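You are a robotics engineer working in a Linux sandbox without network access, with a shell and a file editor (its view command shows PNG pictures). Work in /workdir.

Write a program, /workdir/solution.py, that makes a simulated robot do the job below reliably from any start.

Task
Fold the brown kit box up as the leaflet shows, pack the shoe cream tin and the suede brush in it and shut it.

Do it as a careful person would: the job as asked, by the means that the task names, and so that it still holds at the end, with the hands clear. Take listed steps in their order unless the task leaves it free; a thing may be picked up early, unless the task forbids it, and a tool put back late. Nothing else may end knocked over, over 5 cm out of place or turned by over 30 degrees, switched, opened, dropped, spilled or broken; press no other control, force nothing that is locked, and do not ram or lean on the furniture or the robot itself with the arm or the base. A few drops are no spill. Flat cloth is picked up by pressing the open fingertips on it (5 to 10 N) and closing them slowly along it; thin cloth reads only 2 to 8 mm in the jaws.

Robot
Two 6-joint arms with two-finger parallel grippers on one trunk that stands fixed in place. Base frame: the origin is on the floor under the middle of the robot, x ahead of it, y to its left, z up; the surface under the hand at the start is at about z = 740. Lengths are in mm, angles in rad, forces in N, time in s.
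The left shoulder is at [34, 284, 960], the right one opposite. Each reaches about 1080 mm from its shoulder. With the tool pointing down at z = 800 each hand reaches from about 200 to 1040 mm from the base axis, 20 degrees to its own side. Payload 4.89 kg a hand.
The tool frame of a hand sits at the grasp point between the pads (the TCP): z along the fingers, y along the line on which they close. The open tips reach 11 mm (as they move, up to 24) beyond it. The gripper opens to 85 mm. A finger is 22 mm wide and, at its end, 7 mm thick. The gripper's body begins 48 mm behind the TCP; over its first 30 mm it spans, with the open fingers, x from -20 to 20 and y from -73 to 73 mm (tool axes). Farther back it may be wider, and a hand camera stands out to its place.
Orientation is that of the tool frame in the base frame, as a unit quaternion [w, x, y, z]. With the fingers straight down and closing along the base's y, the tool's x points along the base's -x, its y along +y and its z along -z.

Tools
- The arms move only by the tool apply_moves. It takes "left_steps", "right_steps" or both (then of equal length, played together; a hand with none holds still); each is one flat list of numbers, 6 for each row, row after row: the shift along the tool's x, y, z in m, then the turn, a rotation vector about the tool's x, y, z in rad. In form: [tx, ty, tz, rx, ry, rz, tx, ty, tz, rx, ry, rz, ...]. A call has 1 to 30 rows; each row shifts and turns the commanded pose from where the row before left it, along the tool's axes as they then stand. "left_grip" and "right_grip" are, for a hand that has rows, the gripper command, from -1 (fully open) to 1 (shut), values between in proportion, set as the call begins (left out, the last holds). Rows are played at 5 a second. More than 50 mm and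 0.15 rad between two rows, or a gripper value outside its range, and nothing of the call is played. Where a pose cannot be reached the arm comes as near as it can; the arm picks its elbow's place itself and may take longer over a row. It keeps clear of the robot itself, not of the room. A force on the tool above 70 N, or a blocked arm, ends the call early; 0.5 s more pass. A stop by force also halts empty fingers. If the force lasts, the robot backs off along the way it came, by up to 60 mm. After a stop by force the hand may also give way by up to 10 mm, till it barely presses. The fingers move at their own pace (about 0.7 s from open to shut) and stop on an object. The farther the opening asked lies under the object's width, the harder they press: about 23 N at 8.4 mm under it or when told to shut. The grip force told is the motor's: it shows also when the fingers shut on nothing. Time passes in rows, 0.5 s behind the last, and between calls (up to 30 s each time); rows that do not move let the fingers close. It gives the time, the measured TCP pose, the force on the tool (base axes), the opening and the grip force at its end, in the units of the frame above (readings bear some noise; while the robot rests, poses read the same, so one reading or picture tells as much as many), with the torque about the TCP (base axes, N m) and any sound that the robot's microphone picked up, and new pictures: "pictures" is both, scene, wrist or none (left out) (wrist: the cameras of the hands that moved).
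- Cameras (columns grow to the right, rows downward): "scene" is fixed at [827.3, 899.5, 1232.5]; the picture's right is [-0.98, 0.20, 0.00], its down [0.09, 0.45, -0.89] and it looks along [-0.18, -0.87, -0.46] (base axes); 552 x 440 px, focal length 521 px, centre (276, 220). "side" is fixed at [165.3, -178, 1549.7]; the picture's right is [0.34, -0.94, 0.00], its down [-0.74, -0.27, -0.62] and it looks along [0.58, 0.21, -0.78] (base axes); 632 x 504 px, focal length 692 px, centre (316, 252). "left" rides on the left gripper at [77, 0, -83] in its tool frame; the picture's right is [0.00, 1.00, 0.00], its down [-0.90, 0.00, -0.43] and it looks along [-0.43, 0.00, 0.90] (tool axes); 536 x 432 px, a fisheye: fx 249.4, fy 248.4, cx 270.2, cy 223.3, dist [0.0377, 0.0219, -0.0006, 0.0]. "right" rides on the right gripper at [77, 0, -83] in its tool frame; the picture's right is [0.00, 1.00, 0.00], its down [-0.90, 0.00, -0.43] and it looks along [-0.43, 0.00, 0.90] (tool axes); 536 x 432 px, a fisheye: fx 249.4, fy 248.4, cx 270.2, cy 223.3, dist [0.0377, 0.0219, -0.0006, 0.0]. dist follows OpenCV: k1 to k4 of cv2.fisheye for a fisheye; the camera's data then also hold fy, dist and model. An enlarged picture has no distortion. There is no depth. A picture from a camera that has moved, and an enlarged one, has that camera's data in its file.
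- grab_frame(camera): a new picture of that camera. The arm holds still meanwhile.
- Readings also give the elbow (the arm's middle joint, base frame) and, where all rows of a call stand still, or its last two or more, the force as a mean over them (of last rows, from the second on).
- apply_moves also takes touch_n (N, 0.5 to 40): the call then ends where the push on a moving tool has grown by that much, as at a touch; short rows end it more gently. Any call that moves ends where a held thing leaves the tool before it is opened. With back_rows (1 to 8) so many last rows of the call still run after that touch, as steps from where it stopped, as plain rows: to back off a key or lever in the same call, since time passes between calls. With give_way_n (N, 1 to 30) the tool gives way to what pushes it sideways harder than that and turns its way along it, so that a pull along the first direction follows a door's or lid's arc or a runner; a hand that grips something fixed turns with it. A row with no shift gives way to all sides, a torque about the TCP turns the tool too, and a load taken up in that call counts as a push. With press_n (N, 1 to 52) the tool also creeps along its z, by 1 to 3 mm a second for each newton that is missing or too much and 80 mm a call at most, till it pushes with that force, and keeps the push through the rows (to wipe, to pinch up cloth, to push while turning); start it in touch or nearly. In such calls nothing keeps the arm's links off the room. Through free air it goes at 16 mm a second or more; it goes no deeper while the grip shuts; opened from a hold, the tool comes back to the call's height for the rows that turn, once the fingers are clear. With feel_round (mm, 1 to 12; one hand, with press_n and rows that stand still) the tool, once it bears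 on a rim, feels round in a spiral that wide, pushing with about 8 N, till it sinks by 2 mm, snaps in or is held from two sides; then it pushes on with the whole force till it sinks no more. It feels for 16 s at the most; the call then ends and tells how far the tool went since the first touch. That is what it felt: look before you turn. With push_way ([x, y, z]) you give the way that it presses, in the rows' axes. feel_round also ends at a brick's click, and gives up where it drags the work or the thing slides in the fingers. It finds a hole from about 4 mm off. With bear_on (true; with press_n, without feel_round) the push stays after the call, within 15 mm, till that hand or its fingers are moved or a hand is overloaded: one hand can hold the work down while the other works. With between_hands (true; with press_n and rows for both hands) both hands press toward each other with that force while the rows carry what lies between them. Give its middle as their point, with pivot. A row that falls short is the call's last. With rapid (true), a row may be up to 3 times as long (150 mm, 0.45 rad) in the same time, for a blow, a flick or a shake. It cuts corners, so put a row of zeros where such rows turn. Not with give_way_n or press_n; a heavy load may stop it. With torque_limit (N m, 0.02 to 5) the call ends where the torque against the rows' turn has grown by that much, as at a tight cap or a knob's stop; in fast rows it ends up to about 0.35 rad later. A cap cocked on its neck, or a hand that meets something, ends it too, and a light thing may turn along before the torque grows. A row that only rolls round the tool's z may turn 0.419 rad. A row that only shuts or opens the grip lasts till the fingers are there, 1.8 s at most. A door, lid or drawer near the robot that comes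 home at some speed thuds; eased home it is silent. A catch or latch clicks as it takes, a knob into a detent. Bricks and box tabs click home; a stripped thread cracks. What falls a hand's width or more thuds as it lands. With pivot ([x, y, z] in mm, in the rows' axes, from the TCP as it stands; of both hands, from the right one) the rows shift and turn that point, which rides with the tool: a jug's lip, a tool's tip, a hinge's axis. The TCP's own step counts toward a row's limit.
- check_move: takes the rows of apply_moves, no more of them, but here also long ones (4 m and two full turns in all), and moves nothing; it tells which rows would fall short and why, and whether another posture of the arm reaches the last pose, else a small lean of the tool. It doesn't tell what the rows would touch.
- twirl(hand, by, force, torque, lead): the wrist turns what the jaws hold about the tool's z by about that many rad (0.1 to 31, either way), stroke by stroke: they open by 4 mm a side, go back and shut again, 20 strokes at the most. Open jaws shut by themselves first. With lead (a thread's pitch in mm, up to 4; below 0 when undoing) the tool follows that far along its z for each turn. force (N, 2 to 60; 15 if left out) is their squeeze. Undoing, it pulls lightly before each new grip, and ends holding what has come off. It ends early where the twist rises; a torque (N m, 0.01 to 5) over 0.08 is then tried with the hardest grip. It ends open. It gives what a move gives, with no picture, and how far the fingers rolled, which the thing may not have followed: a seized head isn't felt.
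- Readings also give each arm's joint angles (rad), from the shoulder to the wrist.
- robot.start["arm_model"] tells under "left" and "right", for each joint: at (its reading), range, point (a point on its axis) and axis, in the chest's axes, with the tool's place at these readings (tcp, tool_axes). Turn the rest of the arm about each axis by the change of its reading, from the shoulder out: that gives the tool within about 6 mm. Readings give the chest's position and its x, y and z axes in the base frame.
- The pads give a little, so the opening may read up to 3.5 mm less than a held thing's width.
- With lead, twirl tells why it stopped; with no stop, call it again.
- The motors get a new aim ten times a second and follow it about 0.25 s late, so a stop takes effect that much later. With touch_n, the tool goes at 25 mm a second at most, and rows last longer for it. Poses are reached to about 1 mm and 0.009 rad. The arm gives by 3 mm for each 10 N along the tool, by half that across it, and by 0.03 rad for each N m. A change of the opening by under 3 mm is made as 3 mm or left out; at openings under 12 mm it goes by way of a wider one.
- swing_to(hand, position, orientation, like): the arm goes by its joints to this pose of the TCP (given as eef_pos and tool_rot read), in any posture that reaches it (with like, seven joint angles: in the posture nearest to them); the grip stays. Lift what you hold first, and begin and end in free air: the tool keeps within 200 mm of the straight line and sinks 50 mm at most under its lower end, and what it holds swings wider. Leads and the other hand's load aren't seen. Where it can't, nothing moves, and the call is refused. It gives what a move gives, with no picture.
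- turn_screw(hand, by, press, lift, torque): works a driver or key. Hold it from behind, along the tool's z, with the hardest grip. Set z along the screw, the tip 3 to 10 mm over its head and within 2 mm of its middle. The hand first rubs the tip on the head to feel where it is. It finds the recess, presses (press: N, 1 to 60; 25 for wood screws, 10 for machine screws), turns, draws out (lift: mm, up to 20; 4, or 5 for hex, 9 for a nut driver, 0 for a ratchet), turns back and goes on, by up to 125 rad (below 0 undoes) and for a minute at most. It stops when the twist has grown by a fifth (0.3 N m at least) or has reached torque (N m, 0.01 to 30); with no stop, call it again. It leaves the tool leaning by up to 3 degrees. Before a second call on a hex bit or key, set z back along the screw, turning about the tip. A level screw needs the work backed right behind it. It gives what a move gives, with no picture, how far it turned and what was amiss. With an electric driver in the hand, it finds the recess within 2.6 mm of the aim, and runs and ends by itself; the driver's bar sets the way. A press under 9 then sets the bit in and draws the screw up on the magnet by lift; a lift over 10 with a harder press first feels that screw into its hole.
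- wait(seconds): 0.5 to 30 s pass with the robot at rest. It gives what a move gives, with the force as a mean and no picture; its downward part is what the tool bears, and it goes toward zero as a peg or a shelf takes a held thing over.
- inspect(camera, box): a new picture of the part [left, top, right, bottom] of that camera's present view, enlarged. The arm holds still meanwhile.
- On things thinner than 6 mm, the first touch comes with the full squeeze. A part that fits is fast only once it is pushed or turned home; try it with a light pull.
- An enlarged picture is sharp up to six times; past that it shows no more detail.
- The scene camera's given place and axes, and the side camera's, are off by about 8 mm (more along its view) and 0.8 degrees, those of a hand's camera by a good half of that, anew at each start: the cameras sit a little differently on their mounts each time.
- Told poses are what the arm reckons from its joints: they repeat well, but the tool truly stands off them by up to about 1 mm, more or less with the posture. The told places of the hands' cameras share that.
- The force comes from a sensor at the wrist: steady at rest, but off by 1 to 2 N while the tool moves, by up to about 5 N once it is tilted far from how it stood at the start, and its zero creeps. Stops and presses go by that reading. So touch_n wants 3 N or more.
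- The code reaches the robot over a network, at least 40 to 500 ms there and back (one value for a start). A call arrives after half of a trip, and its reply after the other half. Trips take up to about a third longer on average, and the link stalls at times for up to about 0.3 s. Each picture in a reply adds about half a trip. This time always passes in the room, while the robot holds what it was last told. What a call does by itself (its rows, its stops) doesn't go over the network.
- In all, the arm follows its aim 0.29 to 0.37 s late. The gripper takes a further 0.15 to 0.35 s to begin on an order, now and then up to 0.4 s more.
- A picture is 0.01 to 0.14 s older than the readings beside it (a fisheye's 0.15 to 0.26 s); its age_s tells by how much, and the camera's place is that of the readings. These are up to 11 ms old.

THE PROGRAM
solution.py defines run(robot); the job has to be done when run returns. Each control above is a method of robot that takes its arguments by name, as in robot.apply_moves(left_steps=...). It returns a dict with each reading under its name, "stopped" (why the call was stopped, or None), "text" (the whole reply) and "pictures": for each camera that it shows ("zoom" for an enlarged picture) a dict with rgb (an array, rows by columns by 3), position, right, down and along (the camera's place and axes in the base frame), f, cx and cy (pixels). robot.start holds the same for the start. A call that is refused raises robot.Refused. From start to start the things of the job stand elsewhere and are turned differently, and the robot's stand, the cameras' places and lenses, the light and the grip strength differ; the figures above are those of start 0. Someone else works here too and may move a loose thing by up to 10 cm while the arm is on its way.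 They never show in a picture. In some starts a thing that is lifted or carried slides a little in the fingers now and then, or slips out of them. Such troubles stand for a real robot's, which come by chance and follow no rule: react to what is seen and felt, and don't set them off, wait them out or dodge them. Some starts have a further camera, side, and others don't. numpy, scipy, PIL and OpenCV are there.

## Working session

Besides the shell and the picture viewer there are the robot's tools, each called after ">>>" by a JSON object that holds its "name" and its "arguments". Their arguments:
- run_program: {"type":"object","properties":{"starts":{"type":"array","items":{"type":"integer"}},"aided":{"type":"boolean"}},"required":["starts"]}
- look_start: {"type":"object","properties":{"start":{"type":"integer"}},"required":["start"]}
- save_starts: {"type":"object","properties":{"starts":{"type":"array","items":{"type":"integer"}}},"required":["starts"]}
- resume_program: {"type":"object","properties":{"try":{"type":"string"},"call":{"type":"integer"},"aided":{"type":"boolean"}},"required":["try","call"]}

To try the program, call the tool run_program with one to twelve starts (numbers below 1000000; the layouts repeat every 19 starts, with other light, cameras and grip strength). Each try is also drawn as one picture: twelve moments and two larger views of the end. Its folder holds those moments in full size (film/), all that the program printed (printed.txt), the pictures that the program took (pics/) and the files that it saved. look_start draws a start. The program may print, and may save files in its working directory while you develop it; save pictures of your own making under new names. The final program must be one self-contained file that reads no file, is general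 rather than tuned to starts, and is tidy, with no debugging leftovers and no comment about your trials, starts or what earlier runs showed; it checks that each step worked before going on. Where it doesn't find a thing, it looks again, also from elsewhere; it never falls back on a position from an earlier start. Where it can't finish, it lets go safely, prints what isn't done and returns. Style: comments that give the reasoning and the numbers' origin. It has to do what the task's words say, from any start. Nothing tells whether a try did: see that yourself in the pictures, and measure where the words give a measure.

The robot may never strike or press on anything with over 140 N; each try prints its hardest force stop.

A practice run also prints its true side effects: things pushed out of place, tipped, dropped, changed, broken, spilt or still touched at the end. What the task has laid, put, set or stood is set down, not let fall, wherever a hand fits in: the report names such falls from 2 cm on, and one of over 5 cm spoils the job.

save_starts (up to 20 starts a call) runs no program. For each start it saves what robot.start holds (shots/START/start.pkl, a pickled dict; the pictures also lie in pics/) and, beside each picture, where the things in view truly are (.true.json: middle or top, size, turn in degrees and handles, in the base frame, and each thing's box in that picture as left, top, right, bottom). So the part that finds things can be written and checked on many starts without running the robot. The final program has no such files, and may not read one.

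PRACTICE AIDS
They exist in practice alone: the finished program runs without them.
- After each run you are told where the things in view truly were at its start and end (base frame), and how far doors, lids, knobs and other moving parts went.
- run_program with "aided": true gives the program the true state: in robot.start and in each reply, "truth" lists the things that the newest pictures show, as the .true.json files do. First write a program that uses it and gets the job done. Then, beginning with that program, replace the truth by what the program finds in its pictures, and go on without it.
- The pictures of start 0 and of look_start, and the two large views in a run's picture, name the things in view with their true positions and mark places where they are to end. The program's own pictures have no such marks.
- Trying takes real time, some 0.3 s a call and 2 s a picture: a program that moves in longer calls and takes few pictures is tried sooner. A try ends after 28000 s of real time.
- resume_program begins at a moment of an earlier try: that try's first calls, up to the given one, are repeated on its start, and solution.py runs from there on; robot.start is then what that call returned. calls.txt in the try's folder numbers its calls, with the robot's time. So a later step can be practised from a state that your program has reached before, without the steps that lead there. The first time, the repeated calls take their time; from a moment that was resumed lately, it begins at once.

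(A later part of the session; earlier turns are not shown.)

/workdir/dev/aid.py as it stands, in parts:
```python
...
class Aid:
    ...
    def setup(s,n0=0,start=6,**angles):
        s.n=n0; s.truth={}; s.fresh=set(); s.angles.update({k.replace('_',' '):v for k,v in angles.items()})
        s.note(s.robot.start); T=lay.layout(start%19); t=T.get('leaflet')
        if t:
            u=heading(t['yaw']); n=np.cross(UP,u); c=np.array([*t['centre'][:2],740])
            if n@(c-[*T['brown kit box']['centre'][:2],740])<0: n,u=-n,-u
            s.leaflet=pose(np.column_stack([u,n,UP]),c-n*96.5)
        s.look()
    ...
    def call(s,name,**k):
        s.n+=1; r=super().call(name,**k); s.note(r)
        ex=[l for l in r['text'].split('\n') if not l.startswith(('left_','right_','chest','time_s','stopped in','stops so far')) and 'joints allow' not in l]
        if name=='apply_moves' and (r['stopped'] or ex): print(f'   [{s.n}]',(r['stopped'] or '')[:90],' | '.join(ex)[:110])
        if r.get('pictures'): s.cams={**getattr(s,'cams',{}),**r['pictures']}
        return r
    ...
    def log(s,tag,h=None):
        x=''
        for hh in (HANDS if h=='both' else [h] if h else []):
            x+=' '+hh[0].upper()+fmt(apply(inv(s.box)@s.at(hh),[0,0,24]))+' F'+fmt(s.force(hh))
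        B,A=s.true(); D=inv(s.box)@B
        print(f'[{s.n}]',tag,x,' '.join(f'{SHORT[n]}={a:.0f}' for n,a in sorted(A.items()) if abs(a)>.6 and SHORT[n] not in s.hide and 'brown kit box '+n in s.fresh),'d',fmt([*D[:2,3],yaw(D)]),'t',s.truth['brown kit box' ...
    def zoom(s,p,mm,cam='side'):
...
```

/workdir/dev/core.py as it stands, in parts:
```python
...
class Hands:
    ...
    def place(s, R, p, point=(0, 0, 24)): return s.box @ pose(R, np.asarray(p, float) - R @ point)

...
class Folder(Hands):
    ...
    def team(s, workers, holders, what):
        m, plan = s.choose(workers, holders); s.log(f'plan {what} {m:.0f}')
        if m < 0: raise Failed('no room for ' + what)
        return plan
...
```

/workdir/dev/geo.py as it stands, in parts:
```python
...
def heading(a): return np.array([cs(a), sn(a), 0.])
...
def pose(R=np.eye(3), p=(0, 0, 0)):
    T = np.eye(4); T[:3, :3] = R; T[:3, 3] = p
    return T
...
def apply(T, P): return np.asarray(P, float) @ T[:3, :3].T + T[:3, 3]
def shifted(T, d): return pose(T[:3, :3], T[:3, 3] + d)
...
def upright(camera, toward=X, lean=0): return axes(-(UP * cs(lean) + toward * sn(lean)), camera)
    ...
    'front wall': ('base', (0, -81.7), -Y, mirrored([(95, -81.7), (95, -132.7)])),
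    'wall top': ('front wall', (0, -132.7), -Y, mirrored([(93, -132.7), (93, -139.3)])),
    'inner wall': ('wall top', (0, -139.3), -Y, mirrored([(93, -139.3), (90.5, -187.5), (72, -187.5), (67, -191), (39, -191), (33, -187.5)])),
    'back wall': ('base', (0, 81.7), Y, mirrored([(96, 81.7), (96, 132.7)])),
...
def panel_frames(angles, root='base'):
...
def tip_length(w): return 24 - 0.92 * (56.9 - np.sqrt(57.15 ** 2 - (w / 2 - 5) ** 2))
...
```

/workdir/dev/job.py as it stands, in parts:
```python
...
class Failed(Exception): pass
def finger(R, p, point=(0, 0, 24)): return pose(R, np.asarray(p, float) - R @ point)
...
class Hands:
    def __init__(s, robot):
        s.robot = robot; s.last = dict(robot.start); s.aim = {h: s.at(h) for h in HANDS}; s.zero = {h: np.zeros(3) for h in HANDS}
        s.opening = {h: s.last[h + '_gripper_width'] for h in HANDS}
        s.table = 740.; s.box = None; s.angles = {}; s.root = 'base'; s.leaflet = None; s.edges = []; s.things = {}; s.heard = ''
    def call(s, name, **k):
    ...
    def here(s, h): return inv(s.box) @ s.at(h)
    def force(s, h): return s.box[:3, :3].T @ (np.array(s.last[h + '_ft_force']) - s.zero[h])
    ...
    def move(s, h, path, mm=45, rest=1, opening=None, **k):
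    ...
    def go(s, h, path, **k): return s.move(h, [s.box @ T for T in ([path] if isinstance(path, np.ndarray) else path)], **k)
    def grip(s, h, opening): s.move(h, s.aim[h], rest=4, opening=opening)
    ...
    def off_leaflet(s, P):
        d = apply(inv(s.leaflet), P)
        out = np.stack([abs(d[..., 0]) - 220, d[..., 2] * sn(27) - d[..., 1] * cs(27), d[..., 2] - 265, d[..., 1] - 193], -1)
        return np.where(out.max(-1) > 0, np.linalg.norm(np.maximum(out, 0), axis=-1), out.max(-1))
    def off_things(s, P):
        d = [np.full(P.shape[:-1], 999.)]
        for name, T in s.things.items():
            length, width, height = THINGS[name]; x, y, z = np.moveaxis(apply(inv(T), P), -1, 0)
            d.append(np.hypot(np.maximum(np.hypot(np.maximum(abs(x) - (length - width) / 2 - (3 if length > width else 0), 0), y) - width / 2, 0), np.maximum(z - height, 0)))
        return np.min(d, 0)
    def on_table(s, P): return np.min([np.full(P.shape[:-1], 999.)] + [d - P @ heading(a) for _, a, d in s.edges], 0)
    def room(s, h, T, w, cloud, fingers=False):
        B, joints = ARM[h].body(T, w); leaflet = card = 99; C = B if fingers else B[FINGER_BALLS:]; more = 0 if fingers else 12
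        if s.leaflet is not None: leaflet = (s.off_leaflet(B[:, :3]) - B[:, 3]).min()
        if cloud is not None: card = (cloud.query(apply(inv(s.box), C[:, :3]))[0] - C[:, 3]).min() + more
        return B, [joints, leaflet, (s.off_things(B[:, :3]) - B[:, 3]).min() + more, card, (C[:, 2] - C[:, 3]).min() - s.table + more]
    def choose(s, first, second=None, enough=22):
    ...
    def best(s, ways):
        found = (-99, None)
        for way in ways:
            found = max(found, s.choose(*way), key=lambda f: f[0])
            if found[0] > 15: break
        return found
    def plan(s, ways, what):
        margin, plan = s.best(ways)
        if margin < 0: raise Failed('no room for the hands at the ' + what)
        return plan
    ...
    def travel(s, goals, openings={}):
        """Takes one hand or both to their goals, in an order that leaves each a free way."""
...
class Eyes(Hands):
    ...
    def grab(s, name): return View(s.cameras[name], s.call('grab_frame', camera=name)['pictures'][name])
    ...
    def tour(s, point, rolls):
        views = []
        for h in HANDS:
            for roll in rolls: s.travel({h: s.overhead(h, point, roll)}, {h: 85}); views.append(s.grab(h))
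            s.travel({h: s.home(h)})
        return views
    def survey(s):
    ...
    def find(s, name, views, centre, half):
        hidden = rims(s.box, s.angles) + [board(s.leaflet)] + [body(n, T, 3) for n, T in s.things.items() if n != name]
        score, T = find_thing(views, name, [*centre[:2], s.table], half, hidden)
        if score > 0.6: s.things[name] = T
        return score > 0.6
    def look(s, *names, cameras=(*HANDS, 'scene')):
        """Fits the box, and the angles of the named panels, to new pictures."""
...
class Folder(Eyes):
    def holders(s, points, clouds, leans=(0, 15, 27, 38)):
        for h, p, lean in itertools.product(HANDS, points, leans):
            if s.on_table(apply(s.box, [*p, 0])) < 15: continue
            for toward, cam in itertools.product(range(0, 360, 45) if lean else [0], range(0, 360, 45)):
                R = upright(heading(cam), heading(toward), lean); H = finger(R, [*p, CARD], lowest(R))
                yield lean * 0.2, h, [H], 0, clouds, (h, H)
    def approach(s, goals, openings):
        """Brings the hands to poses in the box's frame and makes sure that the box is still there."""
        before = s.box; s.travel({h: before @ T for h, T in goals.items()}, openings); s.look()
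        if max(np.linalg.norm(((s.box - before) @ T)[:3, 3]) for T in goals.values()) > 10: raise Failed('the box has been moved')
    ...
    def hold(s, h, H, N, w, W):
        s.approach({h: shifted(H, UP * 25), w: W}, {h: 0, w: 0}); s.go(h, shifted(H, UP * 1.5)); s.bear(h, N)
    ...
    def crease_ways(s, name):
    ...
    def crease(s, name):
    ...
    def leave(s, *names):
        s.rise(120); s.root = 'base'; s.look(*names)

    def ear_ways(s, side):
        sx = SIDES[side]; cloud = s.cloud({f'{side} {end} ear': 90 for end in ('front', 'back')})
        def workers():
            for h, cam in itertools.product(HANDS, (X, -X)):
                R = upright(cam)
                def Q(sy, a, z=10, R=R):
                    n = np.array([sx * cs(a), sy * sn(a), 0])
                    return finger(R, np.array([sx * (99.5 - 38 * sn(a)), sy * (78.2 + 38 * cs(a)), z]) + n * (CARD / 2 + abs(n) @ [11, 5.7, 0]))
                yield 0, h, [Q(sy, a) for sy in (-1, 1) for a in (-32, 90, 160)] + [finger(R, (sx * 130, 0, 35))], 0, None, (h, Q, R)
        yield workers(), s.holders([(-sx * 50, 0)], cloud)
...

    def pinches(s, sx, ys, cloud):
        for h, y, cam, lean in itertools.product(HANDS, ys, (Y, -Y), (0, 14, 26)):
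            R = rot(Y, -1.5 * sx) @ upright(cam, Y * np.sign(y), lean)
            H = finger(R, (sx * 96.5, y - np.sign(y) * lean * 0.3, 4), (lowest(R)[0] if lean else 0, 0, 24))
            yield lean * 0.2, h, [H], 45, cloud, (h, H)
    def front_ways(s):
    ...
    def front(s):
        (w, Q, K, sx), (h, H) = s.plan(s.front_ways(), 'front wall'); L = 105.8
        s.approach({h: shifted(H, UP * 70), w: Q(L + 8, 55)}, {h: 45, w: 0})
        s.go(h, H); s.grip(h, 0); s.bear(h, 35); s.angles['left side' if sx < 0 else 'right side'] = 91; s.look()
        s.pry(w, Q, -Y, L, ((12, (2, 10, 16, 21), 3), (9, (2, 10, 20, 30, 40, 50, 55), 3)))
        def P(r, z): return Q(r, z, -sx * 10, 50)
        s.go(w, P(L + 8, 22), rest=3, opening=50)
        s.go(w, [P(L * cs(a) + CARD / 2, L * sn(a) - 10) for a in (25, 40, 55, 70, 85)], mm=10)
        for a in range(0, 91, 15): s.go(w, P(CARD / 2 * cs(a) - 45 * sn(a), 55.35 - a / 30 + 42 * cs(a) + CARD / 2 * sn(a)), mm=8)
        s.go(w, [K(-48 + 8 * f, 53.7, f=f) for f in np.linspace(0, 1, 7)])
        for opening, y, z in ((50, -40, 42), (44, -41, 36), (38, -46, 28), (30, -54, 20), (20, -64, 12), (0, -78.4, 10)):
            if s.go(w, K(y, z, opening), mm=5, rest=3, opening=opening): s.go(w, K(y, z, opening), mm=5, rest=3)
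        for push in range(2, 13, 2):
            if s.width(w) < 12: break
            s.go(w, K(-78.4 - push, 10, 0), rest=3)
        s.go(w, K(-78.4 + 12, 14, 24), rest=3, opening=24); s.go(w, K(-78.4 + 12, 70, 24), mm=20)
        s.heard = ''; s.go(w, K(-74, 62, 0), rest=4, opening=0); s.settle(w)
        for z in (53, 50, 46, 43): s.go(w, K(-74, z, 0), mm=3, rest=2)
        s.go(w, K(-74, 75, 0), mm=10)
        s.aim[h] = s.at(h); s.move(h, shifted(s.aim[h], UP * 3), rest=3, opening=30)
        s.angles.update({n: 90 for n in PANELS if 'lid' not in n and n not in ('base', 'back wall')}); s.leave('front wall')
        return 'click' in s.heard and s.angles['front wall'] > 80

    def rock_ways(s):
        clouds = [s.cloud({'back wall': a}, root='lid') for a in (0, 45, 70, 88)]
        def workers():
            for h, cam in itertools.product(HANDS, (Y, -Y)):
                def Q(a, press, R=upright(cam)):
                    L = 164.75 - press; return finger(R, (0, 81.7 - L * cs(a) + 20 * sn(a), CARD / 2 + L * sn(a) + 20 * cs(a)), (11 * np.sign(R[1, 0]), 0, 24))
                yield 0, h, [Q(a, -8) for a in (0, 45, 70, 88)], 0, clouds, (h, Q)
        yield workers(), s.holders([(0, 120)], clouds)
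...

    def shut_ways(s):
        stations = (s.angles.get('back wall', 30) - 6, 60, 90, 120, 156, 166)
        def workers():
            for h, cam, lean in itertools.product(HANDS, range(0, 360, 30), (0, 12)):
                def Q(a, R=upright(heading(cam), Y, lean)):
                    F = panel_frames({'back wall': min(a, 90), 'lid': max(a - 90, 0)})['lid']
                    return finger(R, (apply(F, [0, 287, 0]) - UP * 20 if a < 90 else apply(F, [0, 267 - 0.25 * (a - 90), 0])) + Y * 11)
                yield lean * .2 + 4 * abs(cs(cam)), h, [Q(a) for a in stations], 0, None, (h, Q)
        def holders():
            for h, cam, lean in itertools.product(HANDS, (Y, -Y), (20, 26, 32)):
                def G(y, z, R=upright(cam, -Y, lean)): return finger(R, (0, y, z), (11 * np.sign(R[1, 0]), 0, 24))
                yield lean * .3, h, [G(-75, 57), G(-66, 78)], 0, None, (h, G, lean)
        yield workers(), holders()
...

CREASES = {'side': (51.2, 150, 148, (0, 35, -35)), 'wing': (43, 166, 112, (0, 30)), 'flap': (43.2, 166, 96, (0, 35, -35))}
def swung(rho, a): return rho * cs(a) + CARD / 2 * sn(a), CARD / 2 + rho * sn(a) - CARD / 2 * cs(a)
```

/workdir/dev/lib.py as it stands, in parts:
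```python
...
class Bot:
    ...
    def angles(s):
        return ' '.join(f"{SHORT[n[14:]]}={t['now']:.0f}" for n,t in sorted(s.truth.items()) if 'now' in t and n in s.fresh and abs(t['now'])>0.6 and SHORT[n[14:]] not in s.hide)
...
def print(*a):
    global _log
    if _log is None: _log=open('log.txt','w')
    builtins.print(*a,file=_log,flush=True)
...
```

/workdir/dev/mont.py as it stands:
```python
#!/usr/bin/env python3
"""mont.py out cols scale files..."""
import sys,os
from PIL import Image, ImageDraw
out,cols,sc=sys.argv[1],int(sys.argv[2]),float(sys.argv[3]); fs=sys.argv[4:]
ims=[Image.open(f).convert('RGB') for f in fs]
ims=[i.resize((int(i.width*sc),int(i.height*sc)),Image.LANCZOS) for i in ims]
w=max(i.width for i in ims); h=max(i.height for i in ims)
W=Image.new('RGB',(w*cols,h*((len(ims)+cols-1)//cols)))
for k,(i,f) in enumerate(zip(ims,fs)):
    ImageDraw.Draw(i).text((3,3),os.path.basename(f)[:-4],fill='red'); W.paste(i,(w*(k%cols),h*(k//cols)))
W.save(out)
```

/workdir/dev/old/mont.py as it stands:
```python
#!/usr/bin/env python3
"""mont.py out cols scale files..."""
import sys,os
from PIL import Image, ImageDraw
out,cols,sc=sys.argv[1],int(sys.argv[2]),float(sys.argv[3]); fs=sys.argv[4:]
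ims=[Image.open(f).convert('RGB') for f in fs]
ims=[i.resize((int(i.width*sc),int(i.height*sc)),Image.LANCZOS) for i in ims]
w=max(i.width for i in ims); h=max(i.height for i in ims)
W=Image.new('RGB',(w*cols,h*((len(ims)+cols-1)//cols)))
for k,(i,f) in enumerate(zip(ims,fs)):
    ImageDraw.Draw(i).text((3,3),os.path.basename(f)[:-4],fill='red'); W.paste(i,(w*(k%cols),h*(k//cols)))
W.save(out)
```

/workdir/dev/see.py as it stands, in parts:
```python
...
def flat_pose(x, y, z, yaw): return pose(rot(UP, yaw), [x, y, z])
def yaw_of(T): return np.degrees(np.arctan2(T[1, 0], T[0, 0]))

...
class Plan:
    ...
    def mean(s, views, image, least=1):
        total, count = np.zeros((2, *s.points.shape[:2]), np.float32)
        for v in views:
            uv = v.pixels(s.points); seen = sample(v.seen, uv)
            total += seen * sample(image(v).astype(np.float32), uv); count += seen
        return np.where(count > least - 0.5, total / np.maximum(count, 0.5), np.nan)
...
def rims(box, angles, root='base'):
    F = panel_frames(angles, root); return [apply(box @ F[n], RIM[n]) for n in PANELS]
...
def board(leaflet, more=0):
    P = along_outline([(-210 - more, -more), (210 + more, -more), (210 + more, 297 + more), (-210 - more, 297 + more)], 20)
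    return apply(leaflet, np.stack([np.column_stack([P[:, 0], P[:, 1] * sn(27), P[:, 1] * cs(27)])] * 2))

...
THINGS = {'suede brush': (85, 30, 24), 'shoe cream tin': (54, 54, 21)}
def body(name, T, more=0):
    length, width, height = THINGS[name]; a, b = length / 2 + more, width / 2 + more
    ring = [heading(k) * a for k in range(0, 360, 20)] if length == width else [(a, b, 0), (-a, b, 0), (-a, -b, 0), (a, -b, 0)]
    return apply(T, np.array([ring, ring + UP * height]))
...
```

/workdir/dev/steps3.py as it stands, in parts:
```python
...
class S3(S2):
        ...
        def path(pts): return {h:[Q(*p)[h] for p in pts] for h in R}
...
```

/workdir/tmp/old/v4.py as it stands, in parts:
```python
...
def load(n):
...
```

```bash
cd /workdir && cat > tmp/fake.py <<'E'
import sys,time,pickle; sys.path.insert(0,'/workdir/dev')
from job import *
LAY=pickle.load(open('/workdir/tmp/lays.pkl','rb'))
class Fake:
    def __init__(s):
        s.start={h+'_'+k:v for h in HANDS for k,v in dict(eef_pos=[500,250*ARM[h].side,1070],tool_rot=[0,0,1,0],ft_force=[0,0,0],gripper_width=85).items()}
    def apply_moves(s,**k):
        for h in HANDS:
            if h+'_steps' in k:
                w,x,y,z=s.start[h+'_tool_rot']; T=pose(Rotation.from_quat([x,y,z,w]).as_matrix(),s.start[h+'_eef_pos'])
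                for r in np.reshape(k[h+'_steps'],(-1,6)): T=T@pose(Rotation.from_rotvec(r[3:]).as_matrix(),r[:3]*1000)
                q=Rotation.from_matrix(T[:3,:3]).as_quat(); s.start[h+'_tool_rot']=[q[3],*q[:3]]; s.start[h+'_eef_pos']=T[:3,3]
        return dict(s.start,text='',stopped=None)
def make(n,cls=Folder):
    s=cls(Fake()); s.__dict__.update({k:(v.copy()) for k,v in LAY[n].items()}); return s
def table(s,phase='AB'):
    out=[]; s.angles={}
    def m(w): out.append(s.best(w)[0])
    if 'A' in phase:
        m(s.crease_ways('left side')); s.angles['left side']=83; m(s.crease_ways('right side')); s.angles['right side']=83
        m(s.ear_ways('left')); s.angles.update({'left front ear':90,'left back ear':90}); m(s.ear_ways('right')); s.angles.update({'right front ear':90,'right back ear':90}); m(s.front_ways())
    if 'B' in phase:
        s.angles.update({n:90 for n in PANELS if 'lid' not in n and n not in('base','back wall')}); m(s.rock_ways()); s.angles['back wall']=30
        for n in('right lid wing','left lid wing','lid flap'): m(s.crease_ways(n)); s.angles[n]=87
        m(s.shut_ways())
    return ' '.join(f'{x:4.0f}' for x in out)
if __name__=='__main__':
    print('      LS   RS   LE   RE  FRO  ROC   RW   LW  FLA SHUT')
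    for n in range(19):
        t=time.time(); s=make(n); print(f'{n:2d}',table(s),s.box[:2,3].round(),yaw_of(s.box).round(),round(time.time()-t),flush=True)
E
python3 tmp/fake.py
```

```text
      LS   RS   LE   RE  FRO  ROC   RW   LW  FLA SHUT
 0   20   16   22    5   22  -34  -99   -1    1   13 [745.  85.] -39.0 6
 1   20   22   22   22   22   19   11   22   21   22 [572. 124.] -59.0 5
 2   20   22   21   22   22   20   18   22   21   22 [599.  46.] -42.0 5
 3   20   22   19   22   22   19   22   22   21   11 [630.  25.] -69.0 6
 4   20   19   22   -5   15  -34  -99   11    4   11 [745.  65.] -41.0 6
 5   22   22   22   14   22  -31  -13   18    6   22 [700. 132.] -28.0 8
 6   20   22   22   22   22   20   -2   22   21   22 [620.  88.] -55.0 7
 7   20   22   22   22   22   20   21   22   21   22 [625.  24.] -58.0 6
 8   22   22   22   17   22   20   22   22   21   22 [627. -33.] -12.0 9
 9   20   16   22   14   22  -27  -18    3   -1   22 [656. 168.] -47.0 7
10   22   22   16   21   22   20   22   22   21   22 [652. 113.] -13.0 6
11   20   20   20   20   19    5  -13   22   13   11 [626. 165.] -75.0 7
12   20   20   22   21   22    7  -17   19   18   22 [662. 108.] -55.0 7
13   20   20   22  -18   22  -27  -99   -3   -5    6 [711. 156.] -62.0 5
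14   20   22   22   22   22   20    7   22   21   11 [697.   6.] -53.0 5
15   20   -1   22   10   22   20  -12   22   19   22 [622.  68.] -54.0 6
16   20   16   22    4    5  -27  -99   -2   -4   22 [681. 168.] -51.0 5
17   20   22   21   22   22   20   20   22   21   22 [608.  62.] -40.0 5
18   22   22   22   22   20   20   22   22   21  -76 [480. 155.] 31.0 6
```

```bash
cd /workdir && python3 - <<'E'
s=open('dev/job.py').read()
new='''
    def outlook(s, box, steps):
        """The least room that the planner finds for these steps, were the box to lie there."""
        kept = s.box, s.angles; s.box, s.angles = box, dict(s.angles); least = 99
        for ways, result in steps:
            least = min(least, s.best(ways())[0]); s.angles.update(result)
            if least < -20: break
        s.box, s.angles = kept
        return least
    def places(s, work, pressed, middle, reach):
        """Places for the box, the most promising first."""
        card = s.cloud().data[::3]; card = card[card[:, 2] < 60]; steps = np.arange(-240, 241, 20.)
        shifts = np.array([(x, y, 0) for x in steps for y in steps]); found = []
        def clear(P): return np.minimum(s.off_leaflet(P), s.off_things(P)).min(-1)
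        now = clear(apply(s.box, card))
        for turn in range(-45, 46, 9):
            def at(P, f=1): return apply(s.box @ pose(rot(UP, turn * f)), np.reshape(P, (-1, 3))) + f * shifts[:, None]
            far = np.max([np.linalg.norm((at(middle) - ARM[h].shoulder)[:, 0, :2], axis=1) for h in HANDS], 0)
            room = np.min([clear(at(work)) - 25, s.on_table(at(pressed)).min(1) - 10, reach - far, clear(at(card)) + 10, np.full(len(shifts), 30)], 0)
            free = np.min([clear(at(card, f)) - min(now - 1, 10) for f in (0.25, 0.5, 0.75, 1)], 0) > 0
            score = room - 0.04 * np.linalg.norm(shifts, axis=1) - 0.15 * abs(turn) + 0.02 * (reach - far)
            found += [(score[i], shifted(s.box @ pose(rot(UP, turn)), shifts[i])) for i in np.argsort(-score) if free[i] and room[i] > 0][:3]
        return [T for _, T in sorted(found, key=lambda f: -f[0])]
    def make_room(s, steps, work, pressed, middle, reach):
        def rate(box): return min(s.outlook(box, steps), s.on_table(apply(box, pressed)).min())
        now = rate(s.box); best = (now + 4, None)
        if now > 10: return True
        for box in s.places(work, pressed, middle, reach)[:15]:
            room = min(rate(box), s.best(s.carry_ways(box))[0])
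            if room > best[0]: best = room, box
            if room > 12: break
        s.note('room', now, best[0])
        if best[1] is not None: s.carry(best[1])
        return best[1] is None or np.linalg.norm((s.box - best[1])[:3, 3]) < 10
    def carry_ways(s, box):
        def options(sx):
            D = inv(s.box) @ box; side = 'left' if sx < 0 else 'right'
            for cost, h, (H,), w, cloud, _ in s.pinches(sx, (20, -20), s.cloud(without=[n for n in PANELS if side in n or n == 'base'])):
                yield cost, h, [H, D @ H], w, [cloud, None], (h, shifted(H, UP * 12))
        yield [o for side, sx in SIDES.items() if s.angles.get(side + ' side', 0) > 60 for o in options(sx)],
    def carry(s, box):
        h, H = s.plan(s.carry_ways(box), 'wall'); s.approach({h: shifted(H, UP * 60)}, {h: 45})
        s.go(h, H); s.grip(h, 0); start = s.box; turn = yaw_of(inv(start) @ box)
        s.move(h, [shifted(start @ pose(rot(UP, turn * f)), f * (box - start)[:3, 3]) @ H for f in np.linspace(0, 1, 9)], mm=15, rest=2)
        s.grip(h, 30); s.box = box; s.move(h, shifted(s.aim[h], UP * 150), rest=2); s.look()
    def tray_steps(s):
        steps = [(lambda n=n: s.crease_ways(n), {n: 83}) for n in ('left side', 'right side') if s.angles.get(n, 0) < 60]
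        steps += [(lambda n=n: s.ear_ways(n), {n + ' front ear': 90, n + ' back ear': 90}) for n in SIDES] + [(s.front_ways, {})]
        return steps, [(x, y, 0) for x in (-1, 1) for x, y in ((x * 167, 0), (x * 140, 110), (x * 140, -110))] + [(0, -205, 0)], [(-96, 30, 0), (96, 30, 0), (-50, -80, 0), (50, -80, 0)], (0, 0, 0), 825
    def lid_steps(s):
        steps = [(s.rock_ways, {'back wall': 30})] + [(lambda n=n: s.crease_ways(n), {n: 87}) for n in LID_FLAPS] + [(s.shut_ways, {})]
        return steps, [(-154, 215, 0), (154, 215, 0), (0, 348, 0), (0, -105, 0)], [(x, y, 0) for x in (-50, 50) for y in (-80, 82, 215)], (0, 215, 0), 935

    def rock_ways(s):'''
s=s.replace("\n    def rock_ways(s):",new).replace("CREASES = {","LID_FLAPS = ('right lid wing', 'left lid wing', 'lid flap')\nCREASES = {")
s=s.replace("s.best(ways())","s.best(ways())")
open('dev/job.py','w').write(s)
E
cat > tmp/place.py <<'E'
from fake import *
class G(Folder):
    def note(s,*a): print(a[0],np.round(a[1:]),end=' ')
    def carry(s,box): D=inv(s.box)@box; print('carry',D[:2,3].round(),yaw_of(D).round(),end=' '); s.box=box
for n in map(int,sys.argv[1:] or range(19)):
    t=time.time(); s=make(n,G); print(n,end=' A '); s.angles={'left side':83}; s.make_room(*s.tray_steps())
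    s.angles.update({n:90 for n in PANELS if 'lid' not in n and n not in('base','back wall')}); print(end='| B '); s.make_room(*s.lid_steps()); print(round(time.time()-t),'s',flush=True)
E
cd tmp && python3 place.py
```

```text
0 A room [ 5. 22.] carry [-75. -35.] -18.0 | B room [ 8. 20.] carry [  -4. -117.] 0.0 31 s
1 A | B 7 s
2 A | B 7 s
3 A | B 5 s
4 A room [-5. 14.] carry [-72.  -9.] -9.0 | B room [-27.  20.] carry [135. -88.] 36.0 26 s
5 A | B room [-31.  20.] carry [  39. -115.] 27.0 17 s
6 A | B room [-2. 18.] carry [ -2. -72.] 9.0 18 s
7 A | B 5 s
8 A | B 5 s
9 A | B room [-27.  20.] carry [  -9. -156.] -0.0 14 s
10 A | B 4 s
11 A | B room [-13.  16.] carry [  12. -107.] 0.0 15 s
12 A | B room [-17.  19.] carry [  -8. -116.] 0.0 15 s
13 A room [-18.  20.] carry [-10. -62.] -45.0 | B room [-99. -81.] carry [ 50. -26.] -0.0 33 s
14 A | B room [ 7. 17.] carry [ 12. -84.] 0.0 19 s
15 A room [-1. 22.] carry [-72.   3.] -0.0 | B 15 s
16 A room [4. 8.] | B room [-27.  11.] carry [ -59. -106.] -36.0 26 s
17 A | B 4 s
18 A | B room [-76.  20.] carry [0. 0.] -18.0 50 s
```

```bash
cd /workdir && python3 - <<'E'
s=open('dev/job.py').read()
a=s.index("    def ear_ways"); b=s.index("    def pinches")
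s=s[:a]+'''    def ear_ways(s, name):
        _, (x, y), _, _ = PANELS[name]; sx, sy = np.sign([x, y]); cloud = s.cloud({name: 90})
        def workers():
            for h, cam in itertools.product(HANDS, (X, -X)):
                def Q(a, z=10, R=upright(cam)):
                    n = np.array([sx * cs(a), sy * sn(a), 0])
                    return finger(R, np.array([sx * (99.5 - 38 * sn(a)), sy * (78.2 + 38 * cs(a)), z]) + n * (CARD / 2 + abs(n) @ [11, 5.7, 0]))
                def N(x, z, R=upright(cam)): return finger(R, (sx * x, sy * 50, z))
                yield 0, h, [Q(a) for a in (-32, 0, 90, 160)] + [N(130, 35)], 0, None, (h, Q, N)
        for point in ((-sx * 30, -sy * 20), (-sx * 55, -sy * 45), (sx * 20, -sy * 55)): yield workers(), s.holders([point], cloud)
    def ear(s, name):
        (w, Q, N), (h, H) = s.plan(s.ear_ways(name), name)
        s.hold(h, H, 35, w, Q(-32, 75)); s.go(w, Q(-32))
        s.go(w, [Q(a) for a in np.linspace(-10, 160, 14)], mm=12, rest=3); felt = np.linalg.norm(s.force(w)[:2])
        s.go(w, [Q(a) for a in np.linspace(160, 65, 6)] + [Q(65, 75), N(130, 75), N(130, 35)], mm=20)
        s.go(w, N(105.5, 35), mm=6, rest=3); s.go(w, [N(125, 35), N(125, 75)], mm=20)
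        s.angles[name] = 89; s.leave(PANELS[name][0])
        return felt > 2

'''+s[b:]
s=s.replace("steps += [(lambda n=n: s.ear_ways(n), {n + ' front ear': 90, n + ' back ear': 90}) for n in SIDES]","steps += [(lambda n=n: s.ear_ways(n), {n: 90}) for n in EARS]")
s=s.replace("LID_FLAPS = ","EARS = [n for n in PANELS if n.endswith('ear')]\nLID_FLAPS = ").replace("(0, 0, 0), 825","(0, 0, 0), 860")
s=s.replace("score = room - 0.04 * np.linalg.norm(shifts, axis=1) - 0.15 * abs(turn)","score = room - 0.04 * np.linalg.norm(shifts, axis=1) - 0.3 * abs(turn)")
open('dev/job.py','w').write(s)
s=open('tmp/fake.py').read()
a=s.index("        m(s.ear_ways('left'))"); b=s.index("    if 'B' in")
s=s[:a]+"        for n in EARS: m(s.ear_ways(n)); s.angles[n]=90\n        m(s.front_ways())\n"+s[b:]
open('tmp/fake.py','w').write(s)
s=open('tmp/place.py').read()
s=s.replace("s.make_room(*s.tray_steps())","s.make_room(*s.tray_steps()); a=table(s,'A'); BA=s.box").replace("print(round(time.time()-t),'s',flush=True)","print(round(time.time()-t),'s\\n     ',a,table(s,'B'),flush=True); draw(s,n,BA)")
s=s.replace("for n in map","""from PIL import Image
def draw(s,n,BA):
    I=np.full((330,330,3),255,np.uint8)
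    def d(P,c): cv2.polylines(I,[np.round((np.reshape(P,(-1,3))[:,:2]*[1,-1]+[-150,550])/3).astype(np.int32)],True,c,1)
    for B,A,c in((LAY[n]['box'],{},(200,200,200)),(BA,{},(255,150,0)),(s.box,{k:90 for k in PANELS if 'lid' not in k and k not in('base','back wall')},(200,0,0))):
        for o in rims(B,A): d(o[0],c)
    d(board(s.leaflet)[0],(0,150,0)); [d(body(k,T)[0],(0,0,255)) for k,T in s.things.items()]; [d(np.array([heading(a)*e+k*heading(a+90) for k in(-1500,1500)]),(0,0,0)) for _,a,e in s.edges]
    Image.fromarray(I).save(f'pl_{n:02d}.png')
for n in map""")
open('tmp/place.py','w').write(s)
E
cd tmp && (python3 place.py 0 1 2 3 4 5 6 7 8 9 > o1.txt & python3 place.py 10 11 12 13 14 15 16 17 18 > o2.txt; wait); cat o1.txt o2.txt; python3 ../dev/mont.py m.png 5 1 pl_*.png
```

```text
0 A room [ 5. 19.] carry [-44. -10.] -0.0 | B room [-29.  20.] carry [   1. -128.] 18.0 31 s
        20   22   22   22   19   22   22   20   22   22   21   22
1 A | B 12 s
        20   22   22   22   22   22   22   19   11   22   21   22
2 A | B 13 s
        20   22   22   22   19   22   22   20   18   22   21   22
3 A | B 14 s
        20   22   22   22   22   22   22   19   22   22   21   11
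4 A room [-99.  15.] carry [-28.   2.] 9.0 | B room [-31.  20.] carry [  57. -130.] 18.0 35 s
        22   19   22   22   19   22   15   20   20   22   21   22
5 A | B room [-31.  20.] carry [  39. -115.] 27.0 22 s
        22   22   22   22   19   22   22   20   20   22   21   22
6 A | B room [-2. 18.] carry [ -2. -72.] 9.0 26 s
        20   22   22   22   19   22   22   19   22   22   18   22
7 A | B 12 s
        20   22   22   22   19   22   22   20   21   22   21   22
8 A | B 13 s
        22   22   22   22   17   22   22   20   22   22   21   22
9 A | B room [-27.  20.] carry [  -9. -156.] -0.0 23 s
        20   16   22   22   19   22   22   20   22   20   21   22
10 A | B 10 s
        22   22   20   22   19   22   22   20   22   22   21   22
11 A | B room [-13.  16.] carry [  12. -107.] 0.0 23 s
        20   20   22   22   22   22   19   20   16   22   21   22
12 A | B room [-17.  19.] carry [  -8. -116.] 0.0 28 s
        20   20   22   22   19   22   22   20   19   20   21   22
13 A | B room [-27. -23.] 36 s
        20   20   22   22   22   22   22  -27  -99   -3   -5    6
14 A | B room [ 7. 17.] carry [ 12. -84.] 0.0 26 s
        20   22   22   22   19   21   22   20   17   22   21   22
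15 A room [-1. 19.] carry [-72.   3.] -0.0 | B 27 s
        20   22   22   22   19   22   22   20   17   22   21   22
16 A room [ 5. 15.] carry [0. 0.] -9.0 | B room [-27.  11.] carry [ -42. -114.] -27.0 51 s
        20   15   22   22   22   20   19   14   22   20   17   11
17 A | B 13 s
        20   22   22   22   19   22   22   20   20   22   21   22
18 A | B room [-76.  20.] carry [0. 0.] -18.0 63 s
        22   22   22   21   22   22   20   20   20   22   21   22
```

View /workdir/tmp/m.png

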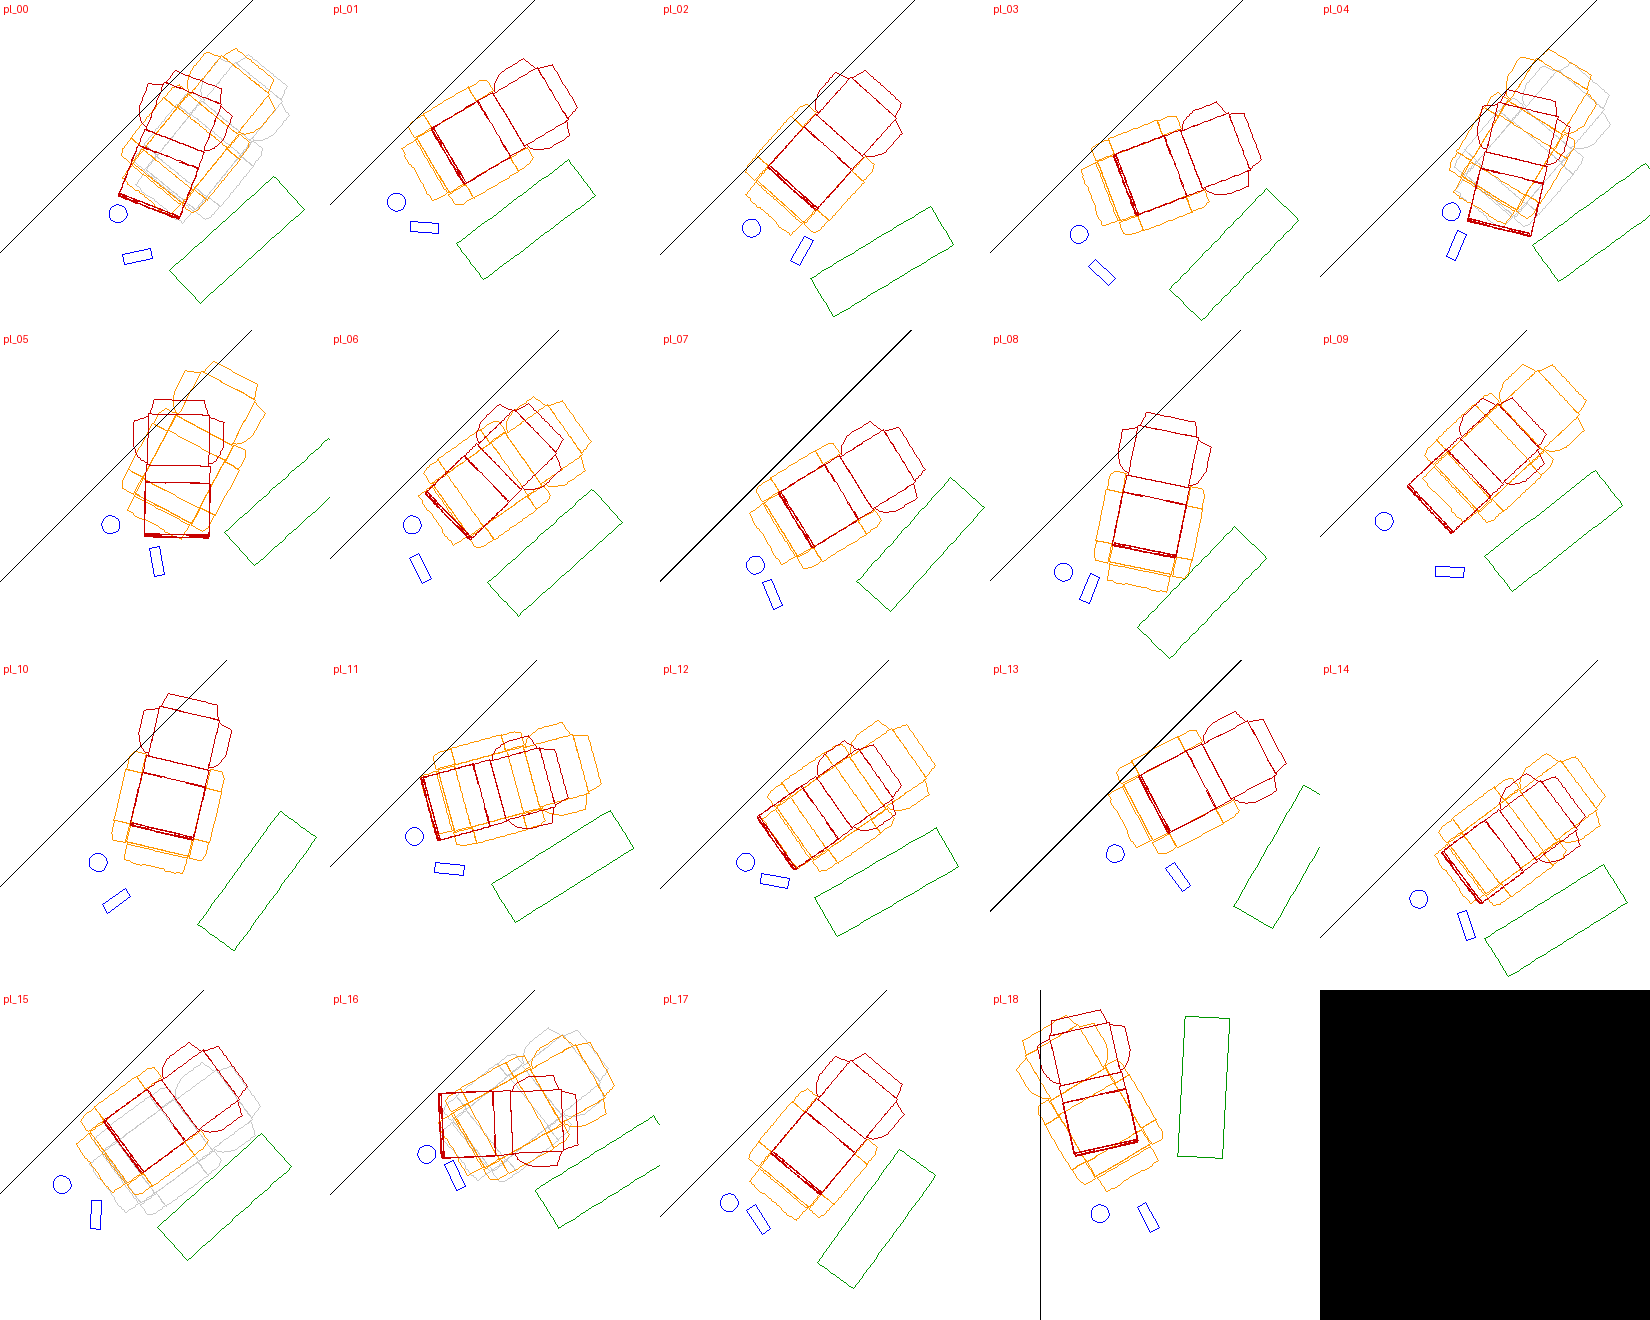

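```bash
cd /workdir && python3 - <<'E'
s=open('dev/job.py').read()
s=s.replace("for turn in range(-45, 46, 9):","for turn in range(-120, 121, 10):").replace("for f in (0.25, 0.5, 0.75, 1)]","for f in np.linspace(0, 1, 5 + abs(turn) // 12)[1:]]").replace("clear(at(card)) + 10,","clear(at(card)) - 5,")
s=s.replace("card = s.cloud().data[::3]; card = card[card[:, 2] < 60]; steps = np.arange(-240, 241, 20.)","card = np.concatenate(rims(np.eye(4), s.angles), 1)[0, ::2]; card = card[card[:, 2] < 25]; steps = np.arange(-240, 241, 20.)")
s=s.replace("0.3 * abs(turn) + 0.02","0.15 * abs(turn) + 0.02").replace("if free[i] and room[i] > 0][:3]","if free[i] and room[i] > -10][:2]").replace("middle, reach)[:15]","middle, reach)[:25]")
s=s.replace("for n in LID_FLAPS] + [(s.shut_ways, {})]","for n in LID_FLAPS] + [(lambda n=n: s.pack_ways(n), {}) for n in s.things] + [(s.shut_ways, {})]")
s=s.replace("s.things = {}; s.heard","s.things = {}; s.wanted = None; s.load = dict.fromkeys(HANDS); s.heard")
s=s.replace("        for name, T in s.things.items():\n","        for name, T in s.things.items():\n            if name == s.wanted: continue\n")
s=s.replace("B, joints = ARM[h].body(T, w); leaflet = card = 99; C =","B, joints = ARM[h].body(T, w)\n        if s.load[h]:\n            length, width, _ = THINGS[s.load[h]]; B = np.vstack([B, [[*apply(T, (x * (length - width) / 2, 0, 10)), width / 2 + 3] for x in (-1, 1)]])\n        leaflet = card = 99; C =")
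new='''
    def pack_ways(s, name):
        length, width, _ = THINGS[name]; T = inv(s.box) @ s.things[name]; cloud = s.cloud(without=('base',)); round_ = length == width
        def options():
            for h, turn, yaw in itertools.product(HANDS, range(0, 360, 30 if round_ else 180), (90, 270, 0, 180)[:4 if round_ else 2]):
                grasp = pose(upright(heading(turn)), UP * (tip_length(width) + 4)); put = flat_pose(*SPOTS[name], CARD, yaw - turn) @ grasp
                yield 0, h, [T @ grasp, shifted(T @ grasp, UP * 70), put], width + 22, cloud, (h, grasp, put)
        s.wanted = name
        try: yield options(),
        finally: s.wanted = None
    def pack(s, name):
        h, grasp, put = s.plan(s.pack_ways(name), name); width = THINGS[name][1]; before = s.things[name]
        s.travel({h: shifted(before @ grasp, UP * 90)}, {h: 85}); s.spot(name, [s.grab(h)])
        D = inv(before) @ s.things[name]; turn = (yaw_of(D) + 90) % 180 - 90 if THINGS[name][0] > width else 0
        if np.linalg.norm(D[:2, 3]) > 10 or abs(turn) > 12: raise Failed(f'the {name} has been moved')
        G = before @ flat_pose(*D[:2, 3], 0, turn) @ grasp; G[2, 3] = s.table + grasp[2, 3]
        s.move(h, shifted(G, UP * 35), rest=2, opening=width + 22); s.move(h, G, mm=12); s.grip(h, 0)
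        del s.things[name]; s.load[h] = name
        try:
            if s.move(h, shifted(G, UP * 70), mm=20) or abs(s.width(h) - width) > 5: raise Failed(f'the {name} was not gripped')
            s.travel({h: s.box @ shifted(put, UP * 70)})
            if abs(s.width(h) - width) > 5: raise Failed(f'the {name} slipped')
            s.go(h, shifted(put, UP * 20), mm=20, rest=2); s.go(h, shifted(put, -UP * 4), mm=4, touch_n=4)
        finally: s.load[h] = None
        s.grip(h, width + 16); s.go(h, shifted(put, UP * 150), rest=2); s.look()
        return True
    def spot(s, name, views=()):
        centre = s.things[name][:3, 3]
        if views and s.find(name, views, centre, 170): return
        for half in (170, 500):
            if s.find(name, s.tour(centre, (-50, 50)), centre, half): return
        raise Failed(f'the {name} is not to be seen')

    def shut_ways(s):'''
s=s.replace("\n    def shut_ways(s):",new).replace("LID_FLAPS = ","SPOTS = {'suede brush': (45, 0), 'shoe cream tin': (-32, 0)}\nLID_FLAPS = ")
s=s.replace("\nEARS = ",'''
    def steps(s):
        yield 'find the things', lambda: s.survey() or True
        yield 'left side up', lambda: s.crease('left side')
        yield 'make room for the tray', lambda: s.make_room(*s.tray_steps())
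        yield 'right side up', lambda: s.crease('right side')
        for name in EARS: yield name + ' in', lambda name=name: s.ear(name)
        yield 'front wall', s.front
        yield 'make room for the lid', lambda: s.make_room(*s.lid_steps())
        yield 'back wall up', s.rock_up
        for name in LID_FLAPS: yield name + ' in', lambda name=name: s.crease(name)
        for name in THINGS: yield 'pack the ' + name, lambda name=name: s.pack(name)
        yield 'shut the lid', s.shut

EARS = ''')
open('dev/job.py','w').write(s)
E
cat > dev/dbg.py <<'E'
import sys,pickle,time,inspect,builtins,traceback,os
from job import *
SHORT={'left side':'LS','right side':'RS','left front ear':'LFE','right front ear':'RFE','left back ear':'LBE','right back ear':'RBE','front wall':'FW','wall top':'WT','inner wall':'IW','back wall':'BW','lid':'LID','lid flap':'FLAP','left lid wing':'LW','right lid wing':'RW'}
def fmt(v): return '('+','.join(f'{x:.1f}' for x in v)+')'
_log=open('log.txt','w')
def log(*a): builtins.print(*a,file=_log,flush=True)
class Dbg:
    n=0; truth=None; shown=None; label=''; looks=0
    def call(s,name,**k):
        s.n+=1; r=super().call(name,**k)
        if r.get('truth'): s.truth={**(s.truth or {}),**{t['name']:t for t in r['truth']}}; s.fresh={t['name'] for t in r['truth']}
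        ex=[l for l in r['text'].split('\n') if not l.startswith(('left_','right_','chest','time_s','stopped in','stops so far')) and 'joints allow' not in l]
        if name=='apply_moves' and (r['stopped'] or ex): log(f'  ![{s.n}]',(r['stopped'] or '')[:100],' | '.join(ex)[:110])
        return r
    def tangles(s): return {n[14:]:t['now'] for n,t in (s.truth or {}).items() if 'now' in t and n in s.fresh}
    def terr(s):
        if not s.truth or s.box is None: return ''
        A={**s.angles,**s.tangles()}; F=panel_frames(A,s.root); P=[];Q=[]
        for n,(par,h,o,_) in PANELS.items():
            if n in('left side','right side','front wall','back wall','lid','lid flap') and 'brown kit box '+n in s.fresh: P.append(apply(F[n],[*h,1.35])[:2]); Q.append(s.truth['brown kit box '+n]['pivot'][:2])
        if len(P)<2: return ''
        P=np.array(P,float); Q=np.array(Q,float); p=P-P.mean(0); q=Q-Q.mean(0)
        R=rot(UP,np.degrees(np.arctan2((p[:,0]*q[:,1]-p[:,1]*q[:,0]).sum(),(p*q).sum())))
        D=inv(s.box)@pose(R,[*(Q.mean(0)-R[:2,:2]@P.mean(0)),740]); return 'd'+fmt([*D[:2,3],yaw_of(D)])
    def changes(s):
        A=s.tangles(); s.shown=s.shown or {}; out=[f'{SHORT[n]}={a:.0f}' for n,a in sorted(A.items()) if abs(a-s.shown.get(n,0))>1.5]
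        s.shown.update({n:a for n,a in A.items() if abs(a-s.shown.get(n,0))>1.5}); return ' '.join(out)
    def move(s,h,path,*a,**k):
        try: return super().move(h,path,*a,**k)
        finally:
            f=[x for x in inspect.stack(0)[1:5] if x.function not in('go','grip')][0]
            if s.box is not None and f.function!='follow': log(f' [{s.n}] {f.function}:{f.lineno}',h[0].upper()+fmt(apply(s.here(h),[0,0,24])),'F'+fmt(s.force(h)),f'w{s.width(h):.0f}' if s.width(h)>1 else '',s.changes(),s.terr())
    def plan(s,ways,what):
        m,p=s.best(ways); log(f' plan {what} {m:.0f}',[(x[0][0],round(np.degrees(np.arccos(min(1,-x[1][2,2])))) if isinstance(x[1],np.ndarray) else '') for x in ([] if p is None else [p] if isinstance(p[0],str) else p)])
        if m<0: raise Failed('no room for the hands at the '+what)
        return p
    def note(s,what,*a): log(' ',what,*[np.round(x[:4] if np.ndim(x) else x,2) for x in a]) if what!='look' or a[0]<.8 else None
    def look(s,*names,**k):
        before=(s.box,dict(s.angles),s.root); super().look(*names,**k); A=s.tangles(); D=inv(before[0])@s.box
        log(f' [{s.n}] LOOK moved',fmt([*D[:2,3],yaw_of(D)]),s.terr(),' '.join(f'{SHORT[n]}={a:.0f}/{A.get(n,-99):.0f}' for n,a in s.angles.items() if n in names or abs(a-A.get(n,a))>6))
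    def state(s): return {k:v for k,v in s.__dict__.items() if k not in('robot','last','views','truth')}
def drive(robot,cls=Folder,resume=None,until=None,tries=1):
    s=type('J',(Dbg,cls),{})(robot); s.fresh=set(); states={}; first=0
    if resume: first=resume[1]; s.__dict__.update(pickle.load(open(f'/workdir/runs/{resume[0]}/states.pkl','rb'))[first]); s.aim={h:s.at(h) for h in HANDS}
    for i,(label,act) in enumerate(s.steps()):
        if i<first: continue
        states[i]=pickle.loads(pickle.dumps(s.state())); pickle.dump(states,open('states.pkl','wb'))
        if until is not None and i>until: break
        log(f'== {i} {label} @{s.n} t={s.last["time_s"]:.0f} cpu={time.process_time():.0f}')
        try: ok=s.attempt(label,act) if hasattr(s,'attempt') else act()
        except Failed as e: ok=False; log('FAILED',e)
        except Exception: ok=False; log(traceback.format_exc())
        if not ok: log('NOT OK',label); builtins.print('not ok',i,label); break
        if i==0: log('  table',round(s.table,1),s.terr(),np.round(s.edges).tolist(),list(s.things))
    log('END',s.n,f't={s.last["time_s"]:.0f}',' '.join(f'{SHORT[n]}={a:.0f}' for n,a in sorted(s.tangles().items())))
E
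cat > solution.py <<'E'
import sys; sys.path.insert(0,'/workdir/dev')
from dbg import *
def run(robot): drive(robot)
E
cd tmp && sed -i 's/s.make_room(\*s.lid_steps())/s.make_room(*s.lid_steps())/' place.py && (python3 place.py 0 4 5 9 11 > o1.txt & python3 place.py 12 13 16 18 > o2.txt; wait); cat o1.txt o2.txt
```

```text
Still running in the background as job /tmp/bash_jobs.1000/144f8ab57217 (pid 4438).
```

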